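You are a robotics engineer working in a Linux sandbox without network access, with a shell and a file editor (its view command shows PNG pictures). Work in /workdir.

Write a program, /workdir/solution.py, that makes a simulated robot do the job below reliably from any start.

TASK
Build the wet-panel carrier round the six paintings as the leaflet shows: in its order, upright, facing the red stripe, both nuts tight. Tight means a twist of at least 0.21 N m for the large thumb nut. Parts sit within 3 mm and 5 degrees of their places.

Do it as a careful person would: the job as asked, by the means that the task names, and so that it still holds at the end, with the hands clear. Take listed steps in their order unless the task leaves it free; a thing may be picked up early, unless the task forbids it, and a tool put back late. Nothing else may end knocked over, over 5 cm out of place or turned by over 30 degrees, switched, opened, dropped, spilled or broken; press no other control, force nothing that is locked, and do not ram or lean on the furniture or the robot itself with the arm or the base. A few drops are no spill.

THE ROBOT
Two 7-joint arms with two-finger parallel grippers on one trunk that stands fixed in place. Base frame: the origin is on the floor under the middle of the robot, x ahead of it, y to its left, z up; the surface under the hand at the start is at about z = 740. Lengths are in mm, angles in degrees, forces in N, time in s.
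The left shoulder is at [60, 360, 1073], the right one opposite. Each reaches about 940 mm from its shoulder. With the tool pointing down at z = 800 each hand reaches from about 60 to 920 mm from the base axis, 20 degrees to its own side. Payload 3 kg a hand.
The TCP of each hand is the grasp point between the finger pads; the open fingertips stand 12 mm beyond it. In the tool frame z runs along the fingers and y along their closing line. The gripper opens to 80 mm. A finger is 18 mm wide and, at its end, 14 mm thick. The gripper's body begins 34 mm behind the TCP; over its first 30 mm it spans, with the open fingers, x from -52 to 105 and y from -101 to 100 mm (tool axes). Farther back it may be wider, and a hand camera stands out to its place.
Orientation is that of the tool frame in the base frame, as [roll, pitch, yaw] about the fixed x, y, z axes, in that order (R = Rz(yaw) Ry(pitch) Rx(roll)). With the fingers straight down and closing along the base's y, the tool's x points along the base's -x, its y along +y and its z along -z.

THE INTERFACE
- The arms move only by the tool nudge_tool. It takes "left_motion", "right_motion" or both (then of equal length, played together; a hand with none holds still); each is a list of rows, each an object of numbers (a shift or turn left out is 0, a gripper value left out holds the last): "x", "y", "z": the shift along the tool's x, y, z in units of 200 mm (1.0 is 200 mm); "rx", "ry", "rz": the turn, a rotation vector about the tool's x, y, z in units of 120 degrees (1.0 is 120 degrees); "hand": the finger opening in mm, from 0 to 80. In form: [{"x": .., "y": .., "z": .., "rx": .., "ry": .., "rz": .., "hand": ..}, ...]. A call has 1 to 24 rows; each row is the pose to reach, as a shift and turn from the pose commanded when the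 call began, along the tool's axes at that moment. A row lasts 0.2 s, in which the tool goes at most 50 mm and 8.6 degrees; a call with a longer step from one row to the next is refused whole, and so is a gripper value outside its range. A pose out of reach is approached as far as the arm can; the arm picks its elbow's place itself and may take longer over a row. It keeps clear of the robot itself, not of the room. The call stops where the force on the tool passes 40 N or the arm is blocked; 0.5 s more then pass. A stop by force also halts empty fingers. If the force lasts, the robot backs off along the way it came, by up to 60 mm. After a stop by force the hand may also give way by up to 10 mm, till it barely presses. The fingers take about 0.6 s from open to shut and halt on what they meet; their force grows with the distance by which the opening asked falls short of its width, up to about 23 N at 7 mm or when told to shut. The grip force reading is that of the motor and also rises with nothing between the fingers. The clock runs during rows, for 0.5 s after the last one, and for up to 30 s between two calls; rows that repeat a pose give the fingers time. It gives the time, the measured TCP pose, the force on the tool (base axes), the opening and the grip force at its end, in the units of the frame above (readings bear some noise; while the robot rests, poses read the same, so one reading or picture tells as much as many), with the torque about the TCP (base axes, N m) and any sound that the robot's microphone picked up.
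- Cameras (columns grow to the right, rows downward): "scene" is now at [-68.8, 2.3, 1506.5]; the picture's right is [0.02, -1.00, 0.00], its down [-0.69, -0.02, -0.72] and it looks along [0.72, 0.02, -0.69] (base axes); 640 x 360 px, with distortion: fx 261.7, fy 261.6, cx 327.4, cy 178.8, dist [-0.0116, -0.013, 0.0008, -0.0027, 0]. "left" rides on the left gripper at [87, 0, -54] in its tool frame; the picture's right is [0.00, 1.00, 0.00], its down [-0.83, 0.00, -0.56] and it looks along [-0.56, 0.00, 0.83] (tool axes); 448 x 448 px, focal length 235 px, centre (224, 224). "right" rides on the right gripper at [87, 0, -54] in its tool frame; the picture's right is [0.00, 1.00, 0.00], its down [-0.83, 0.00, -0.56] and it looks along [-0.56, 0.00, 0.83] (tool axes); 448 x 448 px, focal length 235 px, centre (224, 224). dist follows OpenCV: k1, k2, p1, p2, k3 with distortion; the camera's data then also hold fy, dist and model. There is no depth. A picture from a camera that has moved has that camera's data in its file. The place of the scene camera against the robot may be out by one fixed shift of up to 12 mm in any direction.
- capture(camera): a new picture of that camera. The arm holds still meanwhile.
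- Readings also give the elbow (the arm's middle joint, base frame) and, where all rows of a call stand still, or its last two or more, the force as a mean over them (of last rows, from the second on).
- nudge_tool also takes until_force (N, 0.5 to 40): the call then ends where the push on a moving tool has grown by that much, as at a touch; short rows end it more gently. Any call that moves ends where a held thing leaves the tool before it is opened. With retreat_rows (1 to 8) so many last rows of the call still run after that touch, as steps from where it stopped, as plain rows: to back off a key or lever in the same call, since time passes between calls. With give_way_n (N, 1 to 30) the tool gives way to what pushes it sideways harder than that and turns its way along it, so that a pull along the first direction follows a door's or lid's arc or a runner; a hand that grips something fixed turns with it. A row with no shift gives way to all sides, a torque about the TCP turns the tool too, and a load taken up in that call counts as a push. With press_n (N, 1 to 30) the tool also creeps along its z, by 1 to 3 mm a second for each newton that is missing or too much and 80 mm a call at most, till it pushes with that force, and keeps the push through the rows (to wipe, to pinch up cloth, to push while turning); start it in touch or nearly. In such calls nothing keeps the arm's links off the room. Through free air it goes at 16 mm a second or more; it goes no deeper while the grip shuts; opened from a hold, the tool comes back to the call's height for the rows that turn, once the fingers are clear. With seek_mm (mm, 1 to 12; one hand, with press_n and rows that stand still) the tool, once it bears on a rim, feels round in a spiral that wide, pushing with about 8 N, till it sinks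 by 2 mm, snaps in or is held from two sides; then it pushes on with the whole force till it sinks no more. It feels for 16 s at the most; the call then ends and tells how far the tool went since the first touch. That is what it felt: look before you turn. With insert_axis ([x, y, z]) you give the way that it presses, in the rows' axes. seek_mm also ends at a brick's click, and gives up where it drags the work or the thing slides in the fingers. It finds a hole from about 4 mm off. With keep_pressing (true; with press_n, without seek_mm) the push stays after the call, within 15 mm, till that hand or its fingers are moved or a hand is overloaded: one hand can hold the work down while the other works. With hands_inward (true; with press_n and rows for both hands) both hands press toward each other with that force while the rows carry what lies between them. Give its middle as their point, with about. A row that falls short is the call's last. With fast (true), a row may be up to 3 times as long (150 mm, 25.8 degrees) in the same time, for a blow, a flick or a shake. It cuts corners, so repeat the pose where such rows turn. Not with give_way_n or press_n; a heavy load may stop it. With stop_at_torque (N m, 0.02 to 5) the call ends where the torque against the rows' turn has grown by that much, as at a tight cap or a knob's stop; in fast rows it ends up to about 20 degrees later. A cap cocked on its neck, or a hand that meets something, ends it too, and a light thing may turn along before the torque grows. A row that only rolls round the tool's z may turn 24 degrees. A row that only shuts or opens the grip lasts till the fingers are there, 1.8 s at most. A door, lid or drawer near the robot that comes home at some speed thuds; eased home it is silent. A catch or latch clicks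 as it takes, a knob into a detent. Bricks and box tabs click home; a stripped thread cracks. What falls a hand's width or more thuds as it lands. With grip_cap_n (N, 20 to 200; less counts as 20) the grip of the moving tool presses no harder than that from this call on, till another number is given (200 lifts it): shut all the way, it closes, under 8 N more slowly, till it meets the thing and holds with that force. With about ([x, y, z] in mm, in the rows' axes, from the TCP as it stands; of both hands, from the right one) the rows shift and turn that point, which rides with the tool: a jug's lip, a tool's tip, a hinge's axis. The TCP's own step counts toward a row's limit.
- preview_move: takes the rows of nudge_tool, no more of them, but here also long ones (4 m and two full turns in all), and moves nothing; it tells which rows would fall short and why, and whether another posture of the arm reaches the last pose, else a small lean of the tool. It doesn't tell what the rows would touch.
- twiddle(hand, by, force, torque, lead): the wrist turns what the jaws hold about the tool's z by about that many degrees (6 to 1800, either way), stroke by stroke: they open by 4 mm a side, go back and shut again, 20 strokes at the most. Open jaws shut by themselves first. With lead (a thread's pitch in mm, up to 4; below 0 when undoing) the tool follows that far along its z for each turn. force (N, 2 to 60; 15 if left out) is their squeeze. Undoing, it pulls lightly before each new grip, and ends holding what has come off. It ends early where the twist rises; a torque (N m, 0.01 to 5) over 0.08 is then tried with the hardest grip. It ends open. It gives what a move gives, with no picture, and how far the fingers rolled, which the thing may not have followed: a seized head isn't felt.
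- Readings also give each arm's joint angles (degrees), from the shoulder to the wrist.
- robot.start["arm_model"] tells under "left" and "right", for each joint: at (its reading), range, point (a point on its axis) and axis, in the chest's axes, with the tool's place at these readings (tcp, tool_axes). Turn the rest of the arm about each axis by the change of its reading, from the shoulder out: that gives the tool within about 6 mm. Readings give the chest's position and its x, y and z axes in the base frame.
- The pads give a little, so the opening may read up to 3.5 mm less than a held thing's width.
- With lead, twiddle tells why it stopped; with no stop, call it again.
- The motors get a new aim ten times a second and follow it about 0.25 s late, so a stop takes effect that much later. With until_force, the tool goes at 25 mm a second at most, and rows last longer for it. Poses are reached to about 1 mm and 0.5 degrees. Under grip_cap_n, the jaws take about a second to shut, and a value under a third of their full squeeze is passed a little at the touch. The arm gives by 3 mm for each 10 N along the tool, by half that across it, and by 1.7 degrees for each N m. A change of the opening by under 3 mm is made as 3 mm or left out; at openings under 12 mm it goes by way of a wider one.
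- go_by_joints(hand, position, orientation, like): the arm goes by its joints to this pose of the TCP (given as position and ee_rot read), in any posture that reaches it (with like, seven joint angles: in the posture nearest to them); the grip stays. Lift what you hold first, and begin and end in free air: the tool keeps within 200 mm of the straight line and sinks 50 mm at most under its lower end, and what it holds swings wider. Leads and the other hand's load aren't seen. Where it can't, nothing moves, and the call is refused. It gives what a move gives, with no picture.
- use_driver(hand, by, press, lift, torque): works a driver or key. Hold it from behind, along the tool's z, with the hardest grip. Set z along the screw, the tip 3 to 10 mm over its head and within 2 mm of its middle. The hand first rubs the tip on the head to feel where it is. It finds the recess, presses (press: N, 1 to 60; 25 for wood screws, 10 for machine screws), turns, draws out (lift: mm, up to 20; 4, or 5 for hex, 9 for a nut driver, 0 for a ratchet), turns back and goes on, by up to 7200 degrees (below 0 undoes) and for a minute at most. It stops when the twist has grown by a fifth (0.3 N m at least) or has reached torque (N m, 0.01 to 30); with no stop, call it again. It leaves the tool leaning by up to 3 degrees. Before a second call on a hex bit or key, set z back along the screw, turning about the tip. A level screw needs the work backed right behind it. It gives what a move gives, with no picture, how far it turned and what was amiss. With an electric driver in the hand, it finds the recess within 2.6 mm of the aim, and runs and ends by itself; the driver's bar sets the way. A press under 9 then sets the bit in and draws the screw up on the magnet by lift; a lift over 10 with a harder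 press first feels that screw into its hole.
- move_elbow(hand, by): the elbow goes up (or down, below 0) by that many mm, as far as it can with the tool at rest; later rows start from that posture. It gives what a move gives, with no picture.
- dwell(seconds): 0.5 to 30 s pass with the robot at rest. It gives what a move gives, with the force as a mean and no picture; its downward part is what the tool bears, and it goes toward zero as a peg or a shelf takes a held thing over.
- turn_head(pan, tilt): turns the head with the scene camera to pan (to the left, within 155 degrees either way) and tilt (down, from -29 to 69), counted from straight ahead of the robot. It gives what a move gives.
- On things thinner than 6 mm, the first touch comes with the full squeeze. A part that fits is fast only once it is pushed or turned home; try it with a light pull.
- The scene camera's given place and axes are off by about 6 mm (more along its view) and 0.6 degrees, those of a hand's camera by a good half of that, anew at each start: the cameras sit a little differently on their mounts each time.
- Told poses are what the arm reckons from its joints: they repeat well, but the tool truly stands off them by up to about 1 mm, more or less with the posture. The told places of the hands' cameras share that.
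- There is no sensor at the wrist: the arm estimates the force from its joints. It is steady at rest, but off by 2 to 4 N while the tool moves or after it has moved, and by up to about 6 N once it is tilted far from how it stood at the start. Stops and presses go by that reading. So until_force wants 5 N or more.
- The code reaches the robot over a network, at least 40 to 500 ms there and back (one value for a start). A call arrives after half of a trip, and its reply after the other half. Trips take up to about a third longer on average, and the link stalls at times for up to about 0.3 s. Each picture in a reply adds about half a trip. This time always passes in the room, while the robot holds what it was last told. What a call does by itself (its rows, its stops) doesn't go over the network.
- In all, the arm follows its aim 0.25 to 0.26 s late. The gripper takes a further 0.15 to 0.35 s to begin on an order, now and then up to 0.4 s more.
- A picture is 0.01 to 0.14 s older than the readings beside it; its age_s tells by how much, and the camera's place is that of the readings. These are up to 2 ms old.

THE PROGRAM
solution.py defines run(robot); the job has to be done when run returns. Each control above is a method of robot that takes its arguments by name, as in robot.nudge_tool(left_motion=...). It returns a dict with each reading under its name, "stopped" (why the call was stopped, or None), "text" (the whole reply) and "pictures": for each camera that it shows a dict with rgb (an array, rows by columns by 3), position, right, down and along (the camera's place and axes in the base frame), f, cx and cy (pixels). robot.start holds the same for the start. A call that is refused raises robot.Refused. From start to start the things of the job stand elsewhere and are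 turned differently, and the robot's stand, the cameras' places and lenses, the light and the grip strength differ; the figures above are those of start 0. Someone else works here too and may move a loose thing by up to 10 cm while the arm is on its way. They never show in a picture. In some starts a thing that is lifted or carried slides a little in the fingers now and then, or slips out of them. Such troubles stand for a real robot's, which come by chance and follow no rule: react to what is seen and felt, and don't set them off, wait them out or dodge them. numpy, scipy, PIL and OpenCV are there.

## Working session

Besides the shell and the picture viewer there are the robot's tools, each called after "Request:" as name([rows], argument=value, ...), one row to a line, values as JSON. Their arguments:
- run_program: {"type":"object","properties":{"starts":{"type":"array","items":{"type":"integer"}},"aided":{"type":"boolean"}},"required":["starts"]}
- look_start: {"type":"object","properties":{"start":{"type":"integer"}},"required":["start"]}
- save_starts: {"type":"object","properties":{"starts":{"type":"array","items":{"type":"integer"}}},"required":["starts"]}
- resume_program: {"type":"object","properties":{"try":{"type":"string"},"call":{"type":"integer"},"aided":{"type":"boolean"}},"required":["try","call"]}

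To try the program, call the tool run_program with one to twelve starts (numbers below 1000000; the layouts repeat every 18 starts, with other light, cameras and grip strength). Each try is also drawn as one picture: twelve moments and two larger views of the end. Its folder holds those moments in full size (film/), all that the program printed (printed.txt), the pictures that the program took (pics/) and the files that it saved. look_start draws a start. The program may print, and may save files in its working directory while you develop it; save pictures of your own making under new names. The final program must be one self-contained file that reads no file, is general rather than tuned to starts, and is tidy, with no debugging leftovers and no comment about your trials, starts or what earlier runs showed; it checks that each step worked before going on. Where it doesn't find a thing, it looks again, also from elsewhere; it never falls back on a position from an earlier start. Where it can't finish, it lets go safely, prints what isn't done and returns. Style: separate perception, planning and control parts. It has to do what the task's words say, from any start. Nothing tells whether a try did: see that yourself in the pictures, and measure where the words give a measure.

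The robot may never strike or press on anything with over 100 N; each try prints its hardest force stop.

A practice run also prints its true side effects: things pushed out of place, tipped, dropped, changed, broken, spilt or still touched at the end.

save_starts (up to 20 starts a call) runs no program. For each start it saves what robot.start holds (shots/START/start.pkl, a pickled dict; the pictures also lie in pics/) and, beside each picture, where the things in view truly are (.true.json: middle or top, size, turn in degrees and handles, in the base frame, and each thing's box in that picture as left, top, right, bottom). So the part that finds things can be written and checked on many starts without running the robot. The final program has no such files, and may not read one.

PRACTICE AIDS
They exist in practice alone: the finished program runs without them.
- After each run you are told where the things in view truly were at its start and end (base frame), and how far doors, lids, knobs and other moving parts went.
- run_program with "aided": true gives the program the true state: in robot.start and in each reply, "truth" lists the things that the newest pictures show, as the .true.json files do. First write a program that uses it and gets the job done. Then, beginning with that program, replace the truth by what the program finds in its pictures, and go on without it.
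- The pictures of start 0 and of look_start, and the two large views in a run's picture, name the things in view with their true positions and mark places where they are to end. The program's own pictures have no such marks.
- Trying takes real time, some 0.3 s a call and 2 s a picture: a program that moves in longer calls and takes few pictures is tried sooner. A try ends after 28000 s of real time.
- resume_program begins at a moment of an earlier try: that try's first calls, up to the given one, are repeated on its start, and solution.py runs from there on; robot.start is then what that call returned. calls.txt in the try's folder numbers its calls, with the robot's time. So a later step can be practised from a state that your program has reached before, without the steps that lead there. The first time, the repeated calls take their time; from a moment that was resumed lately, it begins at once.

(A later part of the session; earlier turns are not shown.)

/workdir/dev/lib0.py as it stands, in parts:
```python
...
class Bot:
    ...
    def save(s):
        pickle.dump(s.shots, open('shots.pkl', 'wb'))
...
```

```bash
cd /workdir; grep "'until_force': 9.0" runs/064_start200/log.txt | grep '\[-90' | cut -c1-200 | sed 's/stopped in/\n     /' | cut -c1-150; grep -h -B1 -A3 "N == rescue.*Carry" runs/058*/log.txt runs/055*/log.txt | grep -c Carry; grep -h "'until_force': 9.0" runs/058*/log.txt runs/055*/log.txt | grep -E '\] \[-?(8|9|10)[0-9]\.' | cut -c1-175
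```

```text
  #366 nudge l 17 {'until_force': 9.0} [417.2, 176.6, 747.4] [-90.1, -0.1, -159.9] F [2.5, 4.6, 2.5] M [0.3, 0.2, -0.85] gap 28.6 q [  -6   47    2  1
      row 10 (left
  #442 nudge l 17 {'until_force': 9.0} [417.8, 173.5, 747.3] [-90.2, -0.3, -159.2] F [1.7, 3.8, 1.4] M [0.25, 0.16, -0.91] gap 28.8 q [  -5   47    2 
      row 11 (l
  #518 nudge l 17 {'until_force': 9.0} [417.8, 172.3, 747.3] [-90.2, -0.3, -159.3] F [0.7, 5.6, 0.9] M [0.29, 0.04, -0.83] gap 28.8 q [  -5   47    2 
      row 12 (l
  #594 nudge l 17 {'until_force': 9.0} [417.5, 175.3, 747.5] [-90.2, -0.1, -159.5] F [1.3, 6.1, -0.1] M [-0.06, 0.07, -0.85] gap 29.1 q [  -6   47    
      row 11 
  #670 nudge l 17 {'until_force': 9.0} [418.1, 174.3, 748.3] [-90.3, -0.3, -159.4] F [1.0, 5.8, -1.2] M [-0.03, -0.05, -0.81] gap 29.1 q [  -5   47   
      row 11
18
  #313 nudge l 17 {'until_force': 9.0} [407.8, 383.1, 741.8] [-89.8, -0.1, -149.9] F [0.2, -1.0, -1.3] M [-0.69, -0.14, 0.1] gap 17.4 q [-45  49   5 138  78  85 -96] t 572.0 
  #313 nudge l 17 {'until_force': 9.0} [323.0, 610.8, 742.1] [-90.0, 0.1, -126.3] F [-0.5, 0.1, -2.1] M [-0.14, -0.46, 0.06] gap 17.2 q [-79  50   3 129  67  88 -88] t 518.2 
  #354 nudge r 17 {'until_force': 9.0} [412.1, -263.3, 742.0] [90.1, 0.0, 150.1] F [1.9, 2.3, -4.8] M [0.35, 0.28, -0.19] gap 17.1 q [ -26   49    5  145   98   88 -104] t 574
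  #276 nudge l 17 {'until_force': 9.0} [432.2, 432.1, 747.9] [-90.1, 0.2, -133.1] F [-1.3, 2.4, 2.3] M [-0.02, 0.27, -0.34] gap 29.1 q [-49  47   4 140  91  87 -98] t 585.6 
  #284 nudge r 17 {'until_force': 9.0} [362.1, -351.3, 742.0] [89.8, 0.0, 149.7] F [-0.4, -0.1, 3.5] M [-0.52, 0.07, -0.2] gap 16.6 q [ -47   49    5  145   78   83 -103] t 52
  #358 nudge l 17 {'until_force': 9.0} [409.0, 383.6, 741.6] [-90.0, 0.1, -150.2] F [-0.1, -2.0, -0.5] M [-0.07, 0.12, 0.03] gap 17.3 q [-45  49   4 138  78  85 -96] t 590.0 
  #357 nudge r 17 {'until_force': 9.0} [429.2, -533.6, 748.0] [90.2, -0.1, 126.8] F [-3.5, -0.6, -0.8] M [0.01, 0.04, 0.0] gap 28.5 q [-61  48   4 133  86  86 -91] t 733.1 
  #576 nudge r 17 {'until_force': 9.0} [423.5, -549.3, 741.7] [90.1, 0.1, 129.4] F [-1.2, -0.9, -0.9] M [0.0, -0.48, -0.2] gap 16.5 q [-61  50   3 130  82  88 -90] t 1028.7 
```

```bash
cd /workdir; python - <<'E'
from PIL import Image
import glob
F=sorted(glob.glob('runs/064_start200/film/*')); print([f.split('/')[-1] for f in F])
im=Image.open([f for f in F if 'scene' in f or 1][8]); print(im.size)
im.crop((230,130,470,310)).resize((720,540),Image.BICUBIC).save('tmp/m1.png')
E
```

```text
['00_0s.png', '01_34s.png', '02_83s.png', '03_159s.png', '04_227s.png', '05_313s.png', '06_514s.png', '07_730s.png', '08_919s.png', '09_1076s.png', '10_1339s.png', '11_1555s.png']
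(640, 400)
```

View /workdir/tmp/m1.png

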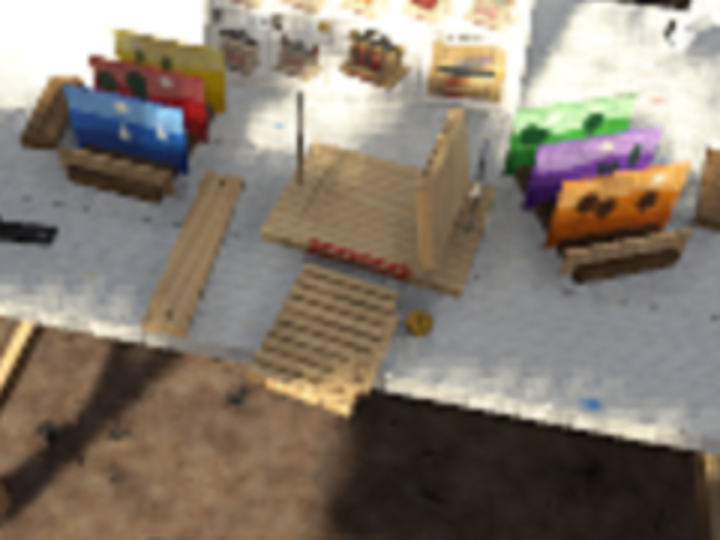

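```bash
cd /workdir; wc -l src/*.py; cat src/h_job.py
```

```text
   340 src/a_model.py
   287 src/b_vision.py
   531 src/c_finding.py
   246 src/d_geometry.py
   569 src/e_planning.py
   155 src/f_control.py
   217 src/g_bench.py
   554 src/h_job.py
  2899 total


# =====================================================================================
# The job
# =====================================================================================

class Job:
    """Works through the leaflet. After trouble it puts back what it holds and tries again, if need be after a new look round."""

    ATTEMPTS, TRIES_OF_A_STEP = 25, 6

    def __init__(self, robot):
        self.arms = Arms(robot)
        self.bench = Bench(self.arms)
        self.homes, self.tight, self.prepared = {}, set(), False
        self.origin = self.gripped = None

    @property
    def parts(self):
        return self.bench.parts

    def run(self):
        for hand in HANDS:
            self.arms.move(hand, raised(self.arms.tools[hand], max(1080 - self.arms.tools[hand][2, 3], 0)), PARK[hand])
        failures, failed_looks, unsure = Counter(), 0, True
        for _ in range(self.ATTEMPTS):
            try:
                if unsure:
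                    failed_looks += 1
                    self.bench.survey()
                    failed_looks = 0
                self.recover()
                self.prepare()
                self.assemble()
                self.fasten()
                break
            except (Trouble, self.arms.robot.Refused) as trouble:
                print("Trouble:", trouble)
                note("trouble", trouble)  #dbg
                self.withdraw()
                step = sum(part.base.kind == "floor" for part in self.parts)
                failures[step] += 1
                unsure = isinstance(trouble, Missing) or self.bench.lost or failed_looks > 0 or failures[step] % 2 == 0
                if failed_looks > 1 or failures[step] == self.TRIES_OF_A_STEP:
                    break
        for hand in HANDS:
            self.bench.park(hand)

    def undone(self):
        if not self.parts:
            return ["all steps"]
        return [left[0].name for left, _ in open_steps(self.parts)] + ["tightening the nuts"] * (len(self.tight) < 2)

    # ---- taking and letting go

    def reach(self, hand, pose, gap=None):
        self.bench.park(other(hand))
        self.arms.travel(self.bench.room(hand), pose, gap)

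    def close_on(self, hand, part, grip, kind):
        """Comes over a part, looks, and shuts the fingers on it. grip is the tool's pose in the part's frame."""
        arms, handling = self.arms, HANDLING[kind]
        if tilt_of(part.world()) > 12:
            raise Missing(f"the {part.name} lies askew")
        self.reach(hand, backed(part.world() @ grip), handling.opening)
        self.bench.check_loose(self.bench.sight(hand, part))
        goal = upright(part.world()) @ grip
        if self.bench.room(hand, part).spare(goal, handling.opening) < 0:
            raise Trouble(f"there is no room to take the {part.name}")
        for pose, force in ((goal @ frame(z=-25), 14.0), (goal, 9.0)):
            if arms.feel(hand, pose, force) and np.linalg.norm(arms.tools[hand][:3, 3] - pose[:3, 3]) > 2:
                raise Missing(f"the fingers met something at the {part.name}")
        arms.grip(hand, 0)
        if not self.holds(hand, handling.width):
            raise Missing(f"the fingers missed the {part.name}")
        if kind in LONG:
            self.bench.check_along(hand, part)
        part.pose = upright(part.pose)

    def holds(self, hand, width):
        return max(width - 4, 1.2) < self.arms.gaps[hand] < width + 3

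    def check_hold(self, hand, part):
        if not self.holds(hand, HANDLING[part.kind].width):
            raise Trouble(f"the {part.name} has slipped out")

    def take(self, choice):
        hand, part, arms = choice.hand, choice.part, self.arms
        self.close_on(hand, part, choice.grip.pose, part.kind)
        self.origin = (part.parent, part.pose)
        self.hold(hand, part, choice.grip.pose)
        stuck = arms.feel(hand, raised(arms.aims[hand], HANDLING[part.kind].lift), 14.0)
        self.refit(hand, part)
        if stuck:
            raise Trouble(f"the {part.name} doesn't come free")
        slide = to_twist(part.pose @ choice.grip.pose)
        if part.kind in SMALL and (slide[2] > 4 or abs(slide[4]) > 7):
            raise Trouble(f"the {part.name} has slid toward the fingertips")

    def hold(self, hand, part, grip):
        part.parent, part.pose = hand, inverse(grip)
        self.gripped = part.pose

    def refit(self, hand, part, base=None, slides=None):
        """Looks at the held part and, if given, at what lies under it. Returns the views."""
        self.check_hold(hand, part)
        views = self.bench.fit_held(hand, part, self.gripped, slides)
        self.gripped = part.pose
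        if base is self.bench.floor:
            self.bench.check_floor(views)
        if base is not None:
            self.bench.fit_over(views, part, base)
        return views

    def let_go(self, hand, part, parent, pose):
        """Opens the fingers on a part that now belongs at a pose on its parent, and draws the hand out."""
        arms = self.arms
        arms.grip(hand, HANDLING[part.kind].release)
        part.parent, part.pose = parent, pose
        if parent is self.bench.floor:
            arms.move(hand, raised(arms.aims[hand], max(TABLE + 175 - arms.aims[hand][2, 3], 40)), step=15.0)
        else:
            self.back_off(hand)

    def back_off(self, hand):
        start = self.arms.aims[hand]
        self.arms.move(hand, start @ frame(z=-25), backed(start), step=15.0)

    def over(self, part, base, pose, height, aside=(0, 0)):
        """The tool's pose that holds a part at a height over a pose on a base, or on the table if the base is None."""
        return (base.world() if base else np.eye(4)) @ frame(*aside, height) @ pose @ inverse(part.pose)

    def height_over(self, part, base, pose):
        return (self.arms.tools[part.parent] - self.over(part, base, pose, 0))[2, 3]

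    def lower_onto(self, hand, part, base, pose, height, tolerance):
        """Lowers a part from a height to a pose on a base, with a fresh look and a slightly different aim at each try."""
        arms, foot = self.arms, (0, 0, part.shape.bounds[0][2])
        for aside in ((0, 0), (0, 0), (0.7, 0.7), (-0.7, -0.7), (0.7, -0.7), (-0.7, 0.7)):
            arms.move(hand, self.over(part, base, pose, height + 3), step=10.0)
            self.refit(hand, part, base)
            if base is self.bench.floor and self.bench.room(hand, part).spare(self.over(part, base, pose, 0)) < 0:
                raise Trouble(f"the {part.name} has turned too far in the fingers")
            arms.settle(hand, self.over(part, base, pose, height, aside), apply(part.pose, foot), tolerance, 5)
            arms.press_down(hand, self.height_over(part, base, pose) + 0.5, 7.0, 2.0)
            self.refit(hand, part, base)
            left = part.world(arms.tools)[2, 3] - (base.world() @ pose if base else pose)[2, 3]
            note("lowered", part, left, tilt_of(part.world(arms.tools)))  #dbg
            if left < 2.5 and tilt_of(part.world(arms.tools)) < 2.5:
                return
            arms.move(hand, raised(arms.aims[hand], height + 6 - left), step=5.0)
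        raise Trouble(f"the {part.name} doesn't go in")

    def set_down(self, hand, part, base, pose):
        """Puts the held part on the table, or back in its holder."""
        height = HANDLING[part.kind].lift - 3
        self.reach(hand, self.over(part, base, pose, height + 15))
        self.refit(hand, part, base)
        self.lower_onto(hand, part, base, pose, height, 0.4 if base else 2.0)
        self.let_go(hand, part, base, pose)

    def withdraw(self):
        """After trouble: frees the hands, puts back what they hold and lifts them clear."""
        arms = self.arms
        for hand in HANDS:
            for part in [part for part in self.parts if part.parent == hand]:
                if self.holds(hand, HANDLING[part.kind].width) and tilt_of(self.origin[1]) < 3:
                    try:
                        self.lift_clear(hand)
                        self.set_down(hand, part, *self.origin)
                    except (Trouble, arms.robot.Refused) as trouble:
                        print("Trouble:", trouble)
                if part.held:
                    if arms.gaps[hand] > 1.2:
                        arms.feel(hand, raised(arms.aims[hand], TABLE - arms.aims[hand][2, 3]), 8.0)
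                    self.bench.lost[part] = part.world(arms.tools)
                    part.parent, part.pose = self.origin
            arms.grip(hand, min(arms.gaps[hand] + 10, 80))
            if tilt_of(arms.aims[hand] @ DOWN) > 25:
                arms.feel(hand, arms.aims[hand] @ frame(z=-45), 20.0, 8.0)
            self.lift_clear(hand, 1000 * bool(self.bench.lost))

    def lift_clear(self, hand, least=0):
        """Raises a hand straight up till it and its load are clear of everything, and to a least height."""
        room, start = self.bench.room(hand), self.arms.aims[hand]
        height = next((height for height in range(0, 200, 10) if room.spare(raised(start, height)) > 15), 200)
        if height or start[2, 3] < least:
            self.arms.feel(hand, raised(start, max(height, least - start[2, 3])), 20.0, 8.0)

    # ---- setting up what has fallen

    def recover(self):
        for part in [part for part in self.parts if astray(self.parts, part)]:
            for _ in range(14):
                self.bench.inspect(part)
                if not astray(self.parts, part):
                    break
                plan = Rescue(self.parts, part, self.bench.area, self.bench.front, self.arms.linkages).plan()
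                note("rescue", part, plan, self)  #dbg
                if isinstance(plan, Carry):
                    self.carry(part, plan)
                elif isinstance(plan, Push):
                    self.slide(part, plan)
                elif isinstance(plan, Chore):
                    self.put_aside(*plan)
                else:
                    raise Trouble(f"the {part.name} lies where it can't be had")
            else:
                raise Trouble(f"the {part.name} can't be set upright")

    def slide(self, part, push):
        """Slides a lying slab along with the fingertips on its face."""
        arms, hand, start = self.arms, push.hand, push.poses[0]
        top = apply(part.pose, box_corners(np.array(part.shape.bounds)))[:, 2].max()
        self.reach(hand, raised(start, top + 32 - start[2, 3]), push.gap)
        arms.feel(hand, raised(start, -3), 6.0, 2.0)
        for before, pose in zip([start] + push.poses, push.poses):
            if not arms.follow(hand, [raised(pose, arms.aims[hand][2, 3] - pose[2, 3])], step=5.0, turn=3.0, press_n=9.0):
                break
            part.pose = pose @ inverse(before) @ part.pose
        arms.follow(hand, [raised(arms.aims[hand], 50)], step=15.0)

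    def carry(self, part, plan):
        """Takes a slab that lies about and sets it down on the table."""
        arms, hand, tool = self.arms, plan.hand, part.pose @ plan.grip
        self.reach(hand, tool @ frame(z=-50), plan.width + PINCH_PLAY)
        if arms.feel(hand, tool, 9.0, 3.0) and np.linalg.norm(arms.tools[hand][:3, 3] - tool[:3, 3]) > 3:
            raise Missing(f"the fingers met something at the {part.name}")
        arms.grip(hand, 0)
        if not self.holds(hand, plan.width):
            raise Missing(f"the fingers missed the {part.name}")
        self.origin = None, plan.spot
        self.hold(hand, part, plan.grip)
        self.lift_clear(hand)
        self.reach(hand, raised(plan.spot, 70) @ plan.grip)
        if not self.holds(hand, plan.width):
            raise Trouble(f"the {part.name} has slipped out")
        arms.press_down(hand, 73, 6.0, 3.0)
        arms.grip(hand, plan.width + PINCH_PLAY)
        part.parent, part.pose = self.origin
        arms.move(hand, arms.aims[hand] @ frame(z=-50), step=10.0)

    # ---- bringing things within reach

    def prepare(self):
        for rack in of_kind(self.parts, "rack"):
            self.homes.setdefault(rack, rack.pose)
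        for _ in range(4):
            if self.prepared and feasible(self.parts) or next(open_steps(self.parts), None) is None:
                return
            chores = preparation(self.parts, self.bench.area)
            note("plan", chores)  #dbg
            if chores is None:
                raise Trouble("no way is found to bring all parts within reach")
            for part, goal in chores:
                {"floor": self.drag_floor, "rack": self.drag_rack}.get(part.kind, self.put_aside)(part, goal)
            self.prepared = True

    def put_aside(self, part, spot):
        choice = choose(self.parts, part, [spot, spot @ frame(yaw=180)])
        if choice.hand is None:
            raise Trouble(f"the {part.name} can't be put aside")
        self.take(choice)
        self.set_down(choice.hand, part, None, choice.seat)
        self.bench.sight(choice.hand, part)

    def drag_floor(self, floor, site):
        """Draws the floor to its site by its rods, stroke by stroke."""
        arms = self.arms
        for _ in range(12):
            stroke = next_stroke(self.parts, floor.pose, site)
            if stroke is None or site_miss(floor.pose, site).max() < 7:
                return
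            hand = stroke.hand
            self.close_on(hand, floor, stroke.grip, "floor")
            start = arms.aims[hand]
            arms.follow(hand, [raised(start, 1.5), frame(*stroke.shift) @ raised(start, 1.5)], step=5.0, until_force=20.0)
            moved = (arms.tools[hand][:3, 3] - start[:3, 3]) * [1, 1, 0]
            floor.pose = drawn(floor.pose, stroke.side, moved)[-1]
            arms.move(hand, frame(*moved) @ start)
            arms.grip(hand, HANDLING["floor"].release)
            self.back_off(hand)
            self.bench.sight(hand, floor, 10.0, 5.0)

    def drag_rack(self, rack, goal):
        """Draws a rack along its length by one of its paintings."""
        arms = self.arms
        shift = rack.pose[:3, 1] * ((goal[:3, 3] - rack.pose[:3, 3]) @ rack.pose[:3, 1])
        choice = min((choose(self.parts, part, [frame(*shift) @ part.world()], moved=rack)
                      for part in of_kind(self.parts, "painting") if part.parent is rack), key=lambda choice: choice.cost)
        if choice.hand is None:
            raise Trouble("a rack can't be drawn nearer")
        hand = choice.hand
        self.close_on(hand, choice.part, choice.grip.pose, "painting")
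        start = arms.aims[hand]
        arms.follow(hand, [frame(*shift) @ start], step=4.0, until_force=20.0)
        rack.pose = frame(*(arms.tools[hand][:3, 3] - start[:3, 3]) * [1, 1, 0]) @ rack.pose
        arms.grip(hand, HANDLING["painting"].opening)
        self.back_off(hand)
        self.bench.sight(hand, choice.part, 9.0, 5.0)

    def return_rack(self, rack):
        """Pushes a rack back to where it stood, by its last painting."""
        home, left = self.homes[rack], [part for part in self.parts if part.parent is rack]
        if len(left) == 1 and abs((home[:3, 3] - rack.pose[:3, 3]) @ rack.pose[:3, 1]) > 15:
            way_back = Solids(footprints(self.parts, rack, [home]))
            if way_back.gap_to(Solids.of_parts([part for part in self.parts if not part.rides_on(rack)])) > 5:
                self.drag_rack(rack, home)

    # ---- the leaflet's steps

    def assemble(self):
        seating = {"wall": self.seat_wall, "guard": self.seat_panel, "painting": self.seat_panel,
                   "bar": self.seat_on_rods, "handle": self.seat_on_rods, "nut": self.start_nut}
        while True:
            left, places = next(open_steps(self.parts), ([], []))
            if not left:
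                return
            if left[0].kind == "painting" and left[0].parent in self.homes:
                self.return_rack(left[0].parent)
            choice = next_choice(self.parts, left, places)
            note("choice", choice, self)  #dbg
            if choice.hand is None:
                raise Trouble(f"the {choice.part.name} is out of reach")
            (self.take_guard if choice.part.kind == "guard" else self.take)(choice)
            seating[choice.part.kind](choice.hand, choice.part, choice.seat)

    def confirm(self, hand, part, seat):
        """Checks that a part that was let go sits on its seat. If that doesn't show, it is pressed home and felt."""
        arms, floor = self.arms, self.bench.floor
        miss = self.bench.seat_miss(hand, part, seat)
        note("confirm", part, miss, self)  #dbg
        if miss < 2.2:
            return
        top = HANDLE_HEIGHT - 2 if part.kind == "handle" else part.shape.bounds[1][2]
        aside = 30 * np.sign(apply(inverse(floor.pose @ seat), arms.tools[hand][:3, 3])[1]) * (part.kind == "wall")
        goal = tool_pose(*apply(floor.pose @ seat, (0, aside, top + 12)), yaw_of(arms.tools[hand] @ DOWN))
        above = raised(goal, max(arms.aims[hand][2, 3] - goal[2, 3], 45))
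        arms.move(hand, above, gap=0)
        arms.press_down(hand, above[2, 3] - goal[2, 3] + 1, 9.0, 3.0)
        proud = arms.tools[hand][2, 3] - goal[2, 3]
        note("pressed", part, proud)  #dbg
        arms.move(hand, above, step=15.0)
        if proud > 2.5:
            self.bench.lost[part] = part.world()
            raise Trouble(f"the {part.name} isn't down on its seat")

    def seat_wall(self, hand, wall, seat):
        floor = self.bench.floor
        self.reach(hand, self.over(wall, floor, seat, 40))
        self.refit(hand, wall, floor)
        self.lower_onto(hand, wall, floor, seat, TENON + 2, 0.5)
        self.let_go(hand, wall, floor, seat)
        self.confirm(hand, wall, seat)

    def take_guard(self, choice):
        """In its rack a guard can be had only by a corner. It is stood on the table and taken again by its middle."""
        arms, hand, guard, middle = self.arms, choice.hand, choice.part, middle_grip(choice.grip)
        if choice.grip is middle:
            return self.take(choice)
        spot = perch(self.parts, self.bench.area, choice)
        note("perch", spot[:2, 3], yaw_of(spot))  #dbg
        if spot is None:
            raise Trouble("there is no room to stand the guard")
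        self.take(choice)
        self.reach(hand, raised(spot, 25) @ choice.grip.pose)
        self.bench.check_loose(self.refit(hand, guard))
        arms.press_down(hand, 26, 6.0, 2.0)
        self.check_hold(hand, guard)
        arms.grip(hand, 13)
        guard.parent, guard.pose = self.origin = None, spot
        arms.move(hand, spot @ middle.pose, step=12.0, turn=4.0)
        arms.grip(hand, 0)
        self.hold(hand, guard, middle.pose)
        arms.move(hand, raised(arms.aims[hand], 15), step=10.0)
        self.refit(hand, guard, slides=[STILL, SHIFTED])

    def seat_panel(self, hand, panel, seat):
        floor = self.bench.floor
        self.reach(hand, self.over(panel, floor, seat, WALL_HEIGHT + 35, (0, -9 * np.sign(seat[1, 3]))))
        for _ in range(5):
            self.refit(hand, panel, floor)
            self.level(hand, panel, seat)
            if self.dip(hand, panel, seat):
                self.slide_down(hand, panel, seat)
                self.let_go(hand, panel, floor, seat)
                return self.confirm(hand, panel, seat)
            self.arms.move(hand, raised(self.arms.aims[hand], 45), step=6.0)
        raise Trouble(f"the {panel.name} doesn't enter its grooves")

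    def level(self, hand, panel, seat):
        """Rests a panel on the walls' tops beside its grooves. That sets it level and tells how low it hangs in the fingers."""
        arms = self.arms
        rest = self.bench.mouth(seat) @ frame(y=-9 * np.sign(seat[1, 3] * seat[0, 0]))
        arms.move(hand, raised(rest, 30) @ inverse(panel.pose), step=10.0)
        arms.press_down(hand, 42, 6.0, 2.0)
        pose = panel.world(arms.tools)
        note("level", panel, pose[2, 3] - rest[2, 3], self)  #dbg
        self.gripped = panel.pose = inverse(arms.tools[hand]) @ raised(pose, rest[2, 3] - pose[2, 3])
        arms.move(hand, raised(arms.aims[hand], 7), step=7.0)

    def dip(self, hand, panel, seat):
        """Dips a panel into its grooves, the corner under the camera first. True if it went in."""
        arms, bench = self.arms, self.bench
        near = np.sign(apply(inverse(panel.pose), CAMERA_MOUNT[:3, 3])[0])

        def goal(height, shift=0.0, tilt=0.0):
            corner = frame(near * (75 + shift), 0, height, pitch=near * tilt)
            return bench.mouth(seat) @ corner @ frame(-near * 75) @ inverse(panel.pose)

        arms.move(hand, goal(6, -2.3, 3.5), step=12.0)
        self.refit(hand, panel, bench.floor, [STILL])
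        corner = apply(panel.pose, (near * 75, 0, 0))
        arms.settle(hand, goal(2.5, -2.3, 3.5), corner, 0.35, 5)
        depth = 20 if panel.kind == "guard" else 9
        free = not arms.feel(hand, raised(arms.aims[hand], -8), 7.0, 1.5)
        free = free and arms.follow(hand, [goal(-5.5, 1.2, 3.5), goal(-5.5, 1.2), goal(-depth)], step=1.5, turn=0.7, until_force=7.0)
        self.refit(hand, panel, bench.floor)
        pushed = apply(panel.pose, (near * 75, 0, 0)) - corner
        note("dipped", panel, free, pushed)  #dbg
        return free and abs(pushed[0]) < 1.4 and abs(pushed[2]) < 3.5

    def slide_down(self, hand, panel, seat):
        """Lowers a panel in its grooves as far as the fingers fit."""
        arms, room = self.arms, self.bench.room(hand, panel)
        top = self.bench.mouth(seat) @ inverse(panel.pose)
        depth = next((depth for depth in range(int(WALL_HEIGHT), 50, -1)
                      if room.spare(raised(top, -depth), HANDLING[panel.kind].release) > 2.5), 50)
        for _ in range(3):
            if not arms.feel(hand, raised(top, -depth), 8.0):
                break
        note("slid", panel, depth, self.height_over(panel, self.bench.floor, seat))  #dbg
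        if arms.tools[hand][2, 3] > top[2, 3] - depth + 5:
            raise Trouble(f"the {panel.name} sticks in its grooves")

    def seat_on_rods(self, hand, part, seat):
        floor, above = self.bench.floor, ROD_TOP - seat[2, 3]
        beside = [self.over(part, floor, seat, above + 20, (0, aside)) for aside in (45, -45)]
        self.reach(hand, max(beside, key=lambda pose: reach_left(hand, pose)))
        self.refit(hand, part, floor)
        self.lower_onto(hand, part, floor, seat, above + (2.5 if part.kind == "handle" else 1.0), 0.4)
        self.let_go(hand, part, floor, seat)
        self.confirm(hand, part, seat)

    def start_nut(self, hand, nut, seat):
        """Sets a nut on its rod, down to where the thread takes it."""
        arms, floor = self.arms, self.bench.floor
        start = raised(seat, THREAD_START - NUT_SEAT)
        above = ROD_TOP - THREAD_START
        self.reach(hand, self.over(nut, floor, start, above + 25))
        for attempt in range(4):
            arms.move(hand, self.over(nut, floor, start, above + 14), step=10.0)
            self.refit(hand, nut, floor)
            arms.settle(hand, self.over(nut, floor, start, above + 2.5), apply(nut.pose, (0, 0, 0)), 0.35, 5)
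            arms.press_down(hand, self.height_over(nut, floor, start) + 0.5, 6.0, 1.5)
            left = self.height_over(nut, floor, start)
            drop = left - above + 0.5
            if attempt % 2 == 0 and 1.2 < abs(drop) < 5:
                self.bench.fit_touch(hand, nut, drop)
                self.gripped = nut.pose
            elif left > 3:
                arms.seek(hand)
            note("nut", attempt, left, self.height_over(nut, floor, start))  #dbg
            if self.height_over(nut, floor, start) < 3:
                self.refit(hand, nut, floor)
                miss = inverse(floor.pose @ start) @ nut.world(arms.tools)
                note("nutmiss", miss[:3, 3], tilt_of(miss))  #dbg
                if np.linalg.norm(miss[:2, 3]) > 3.5 or tilt_of(miss) > 7:
                    raise Trouble("a nut has gone down beside its rod")
                return self.let_go(hand, nut, floor, start)
            arms.move(hand, raised(arms.aims[hand], 8), step=5.0)
        raise Trouble("a nut doesn't go on its rod")

    def fasten(self):
        """Runs both nuts down before either is tightened, so that the bar comes down level."""
        nuts = of_kind(self.parts, "nut")
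        for nut in nuts + nuts[:1]:
            self.run_down(nut, NUT_SEAT + (2.2 if nut is nuts[0] and nut.pose[2, 3] > NUT_SEAT + 4 else 1.2))
        for nut in nuts + nuts[:1]:
            self.tighten(nut)

    def come_to(self, nut, height):
        """Brings the open hand round a nut, with its TCP at a height over the nut's foot.

        Returns the hand, and its pose as a function of a turn about the rod.
        """
        arms, bench = self.arms, self.bench
        side = np.sign(nut.pose[0, 3])
        _, hand, yaw = turning_choice(self.parts, side)
        if np.linalg.norm((arms.tools[hand] - nut.world())[:2, 3]) > 10:
            self.reach(hand, bench.floor.pose @ tool_pose(side * ROD_X, 0, NUT_SEAT + 60, yaw), 40)
        arms.move(hand, bench.floor.pose @ tool_pose(side * ROD_X, 0, NUT_SEAT + 45, yaw), step=15.0, gap=40)
        bench.fit_nut(hand, nut)

        def pose(turn):
            return bench.floor.pose @ tool_pose(side * ROD_X, 0, nut.pose[2, 3] + height, yaw + turn)

        arms.move(hand, pose(0), step=10.0)
        return hand, pose

    def shut_on(self, hand, nut):
        """Shuts the fingers where a nut should stand on its rod. If they don't meet it, it counts as lost."""
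        self.arms.grip(hand, 0)
        if not self.holds(hand, HANDLING["nut"].width):
            self.bench.lost[nut] = nut.world()
            raise Missing("a nut isn't on its rod")

    def run_down(self, nut, height):
        for _ in range(6):
            before = nut.pose[2, 3]
            if before < height + 0.3:
                return
            hand, _ = self.come_to(nut, 20)
            self.shut_on(hand, nut)
            self.arms.grip(hand, 40)
            stopped = self.arms.twiddle(hand, float(np.clip((nut.pose[2, 3] - height) * 360, 90, 900)))
            self.arms.move(hand, raised(self.arms.aims[hand], 22), step=15.0)
            self.bench.fit_nut(hand, nut)
            if nut.pose[2, 3] < NUT_SEAT + 2.5 and (stopped or before - nut.pose[2, 3] < 0.3):
                return
        raise Trouble("a nut doesn't run down")

    def tighten(self, nut):
        """Turns a nut with the hardest grip till it stands and the pads ride over its knurls, which makes the opening waver."""
        arms, slips = self.arms, 0
        hand, pose = self.come_to(nut, 15)
        for stroke in range(16):
            if stroke % 4 == 3:
                hand, pose = self.come_to(nut, 15)
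            arms.move(hand, pose(SWING), turn=8.0)
            self.shut_on(hand, nut)
            gaps = [arms.gaps[hand]]
            for turn in (24, 15, 4, -5, -17, -25, -36, -SWING):
                arms.follow(hand, [pose(turn)], turn=4.0)
                gaps.append(arms.gaps[hand])
            note("stroke", gaps, arms.reply[hand + "_moment"], nut, self)  #dbg
            arms.grip(hand, 38)
            changes = np.diff(gaps)
            slips += min(changes[changes > 0].sum(), -changes[changes < 0].sum()) > 0.35
            if slips >= (2 if nut in self.tight else 3):
                arms.move(hand, pose(0), raised(pose(0), 45), turn=8.0)
                self.tight.add(nut)
                return
        raise Trouble("a nut doesn't get tight")


def run(robot):
    job = Job(robot)
    try:
        job.run()
    except (Trouble, robot.Refused) as trouble:
        print("Trouble:", trouble)
    undone = job.undone()
    print("Not done: " + ", ".join(undone) if undone else "The carrier is built and both nuts are tight.")
```

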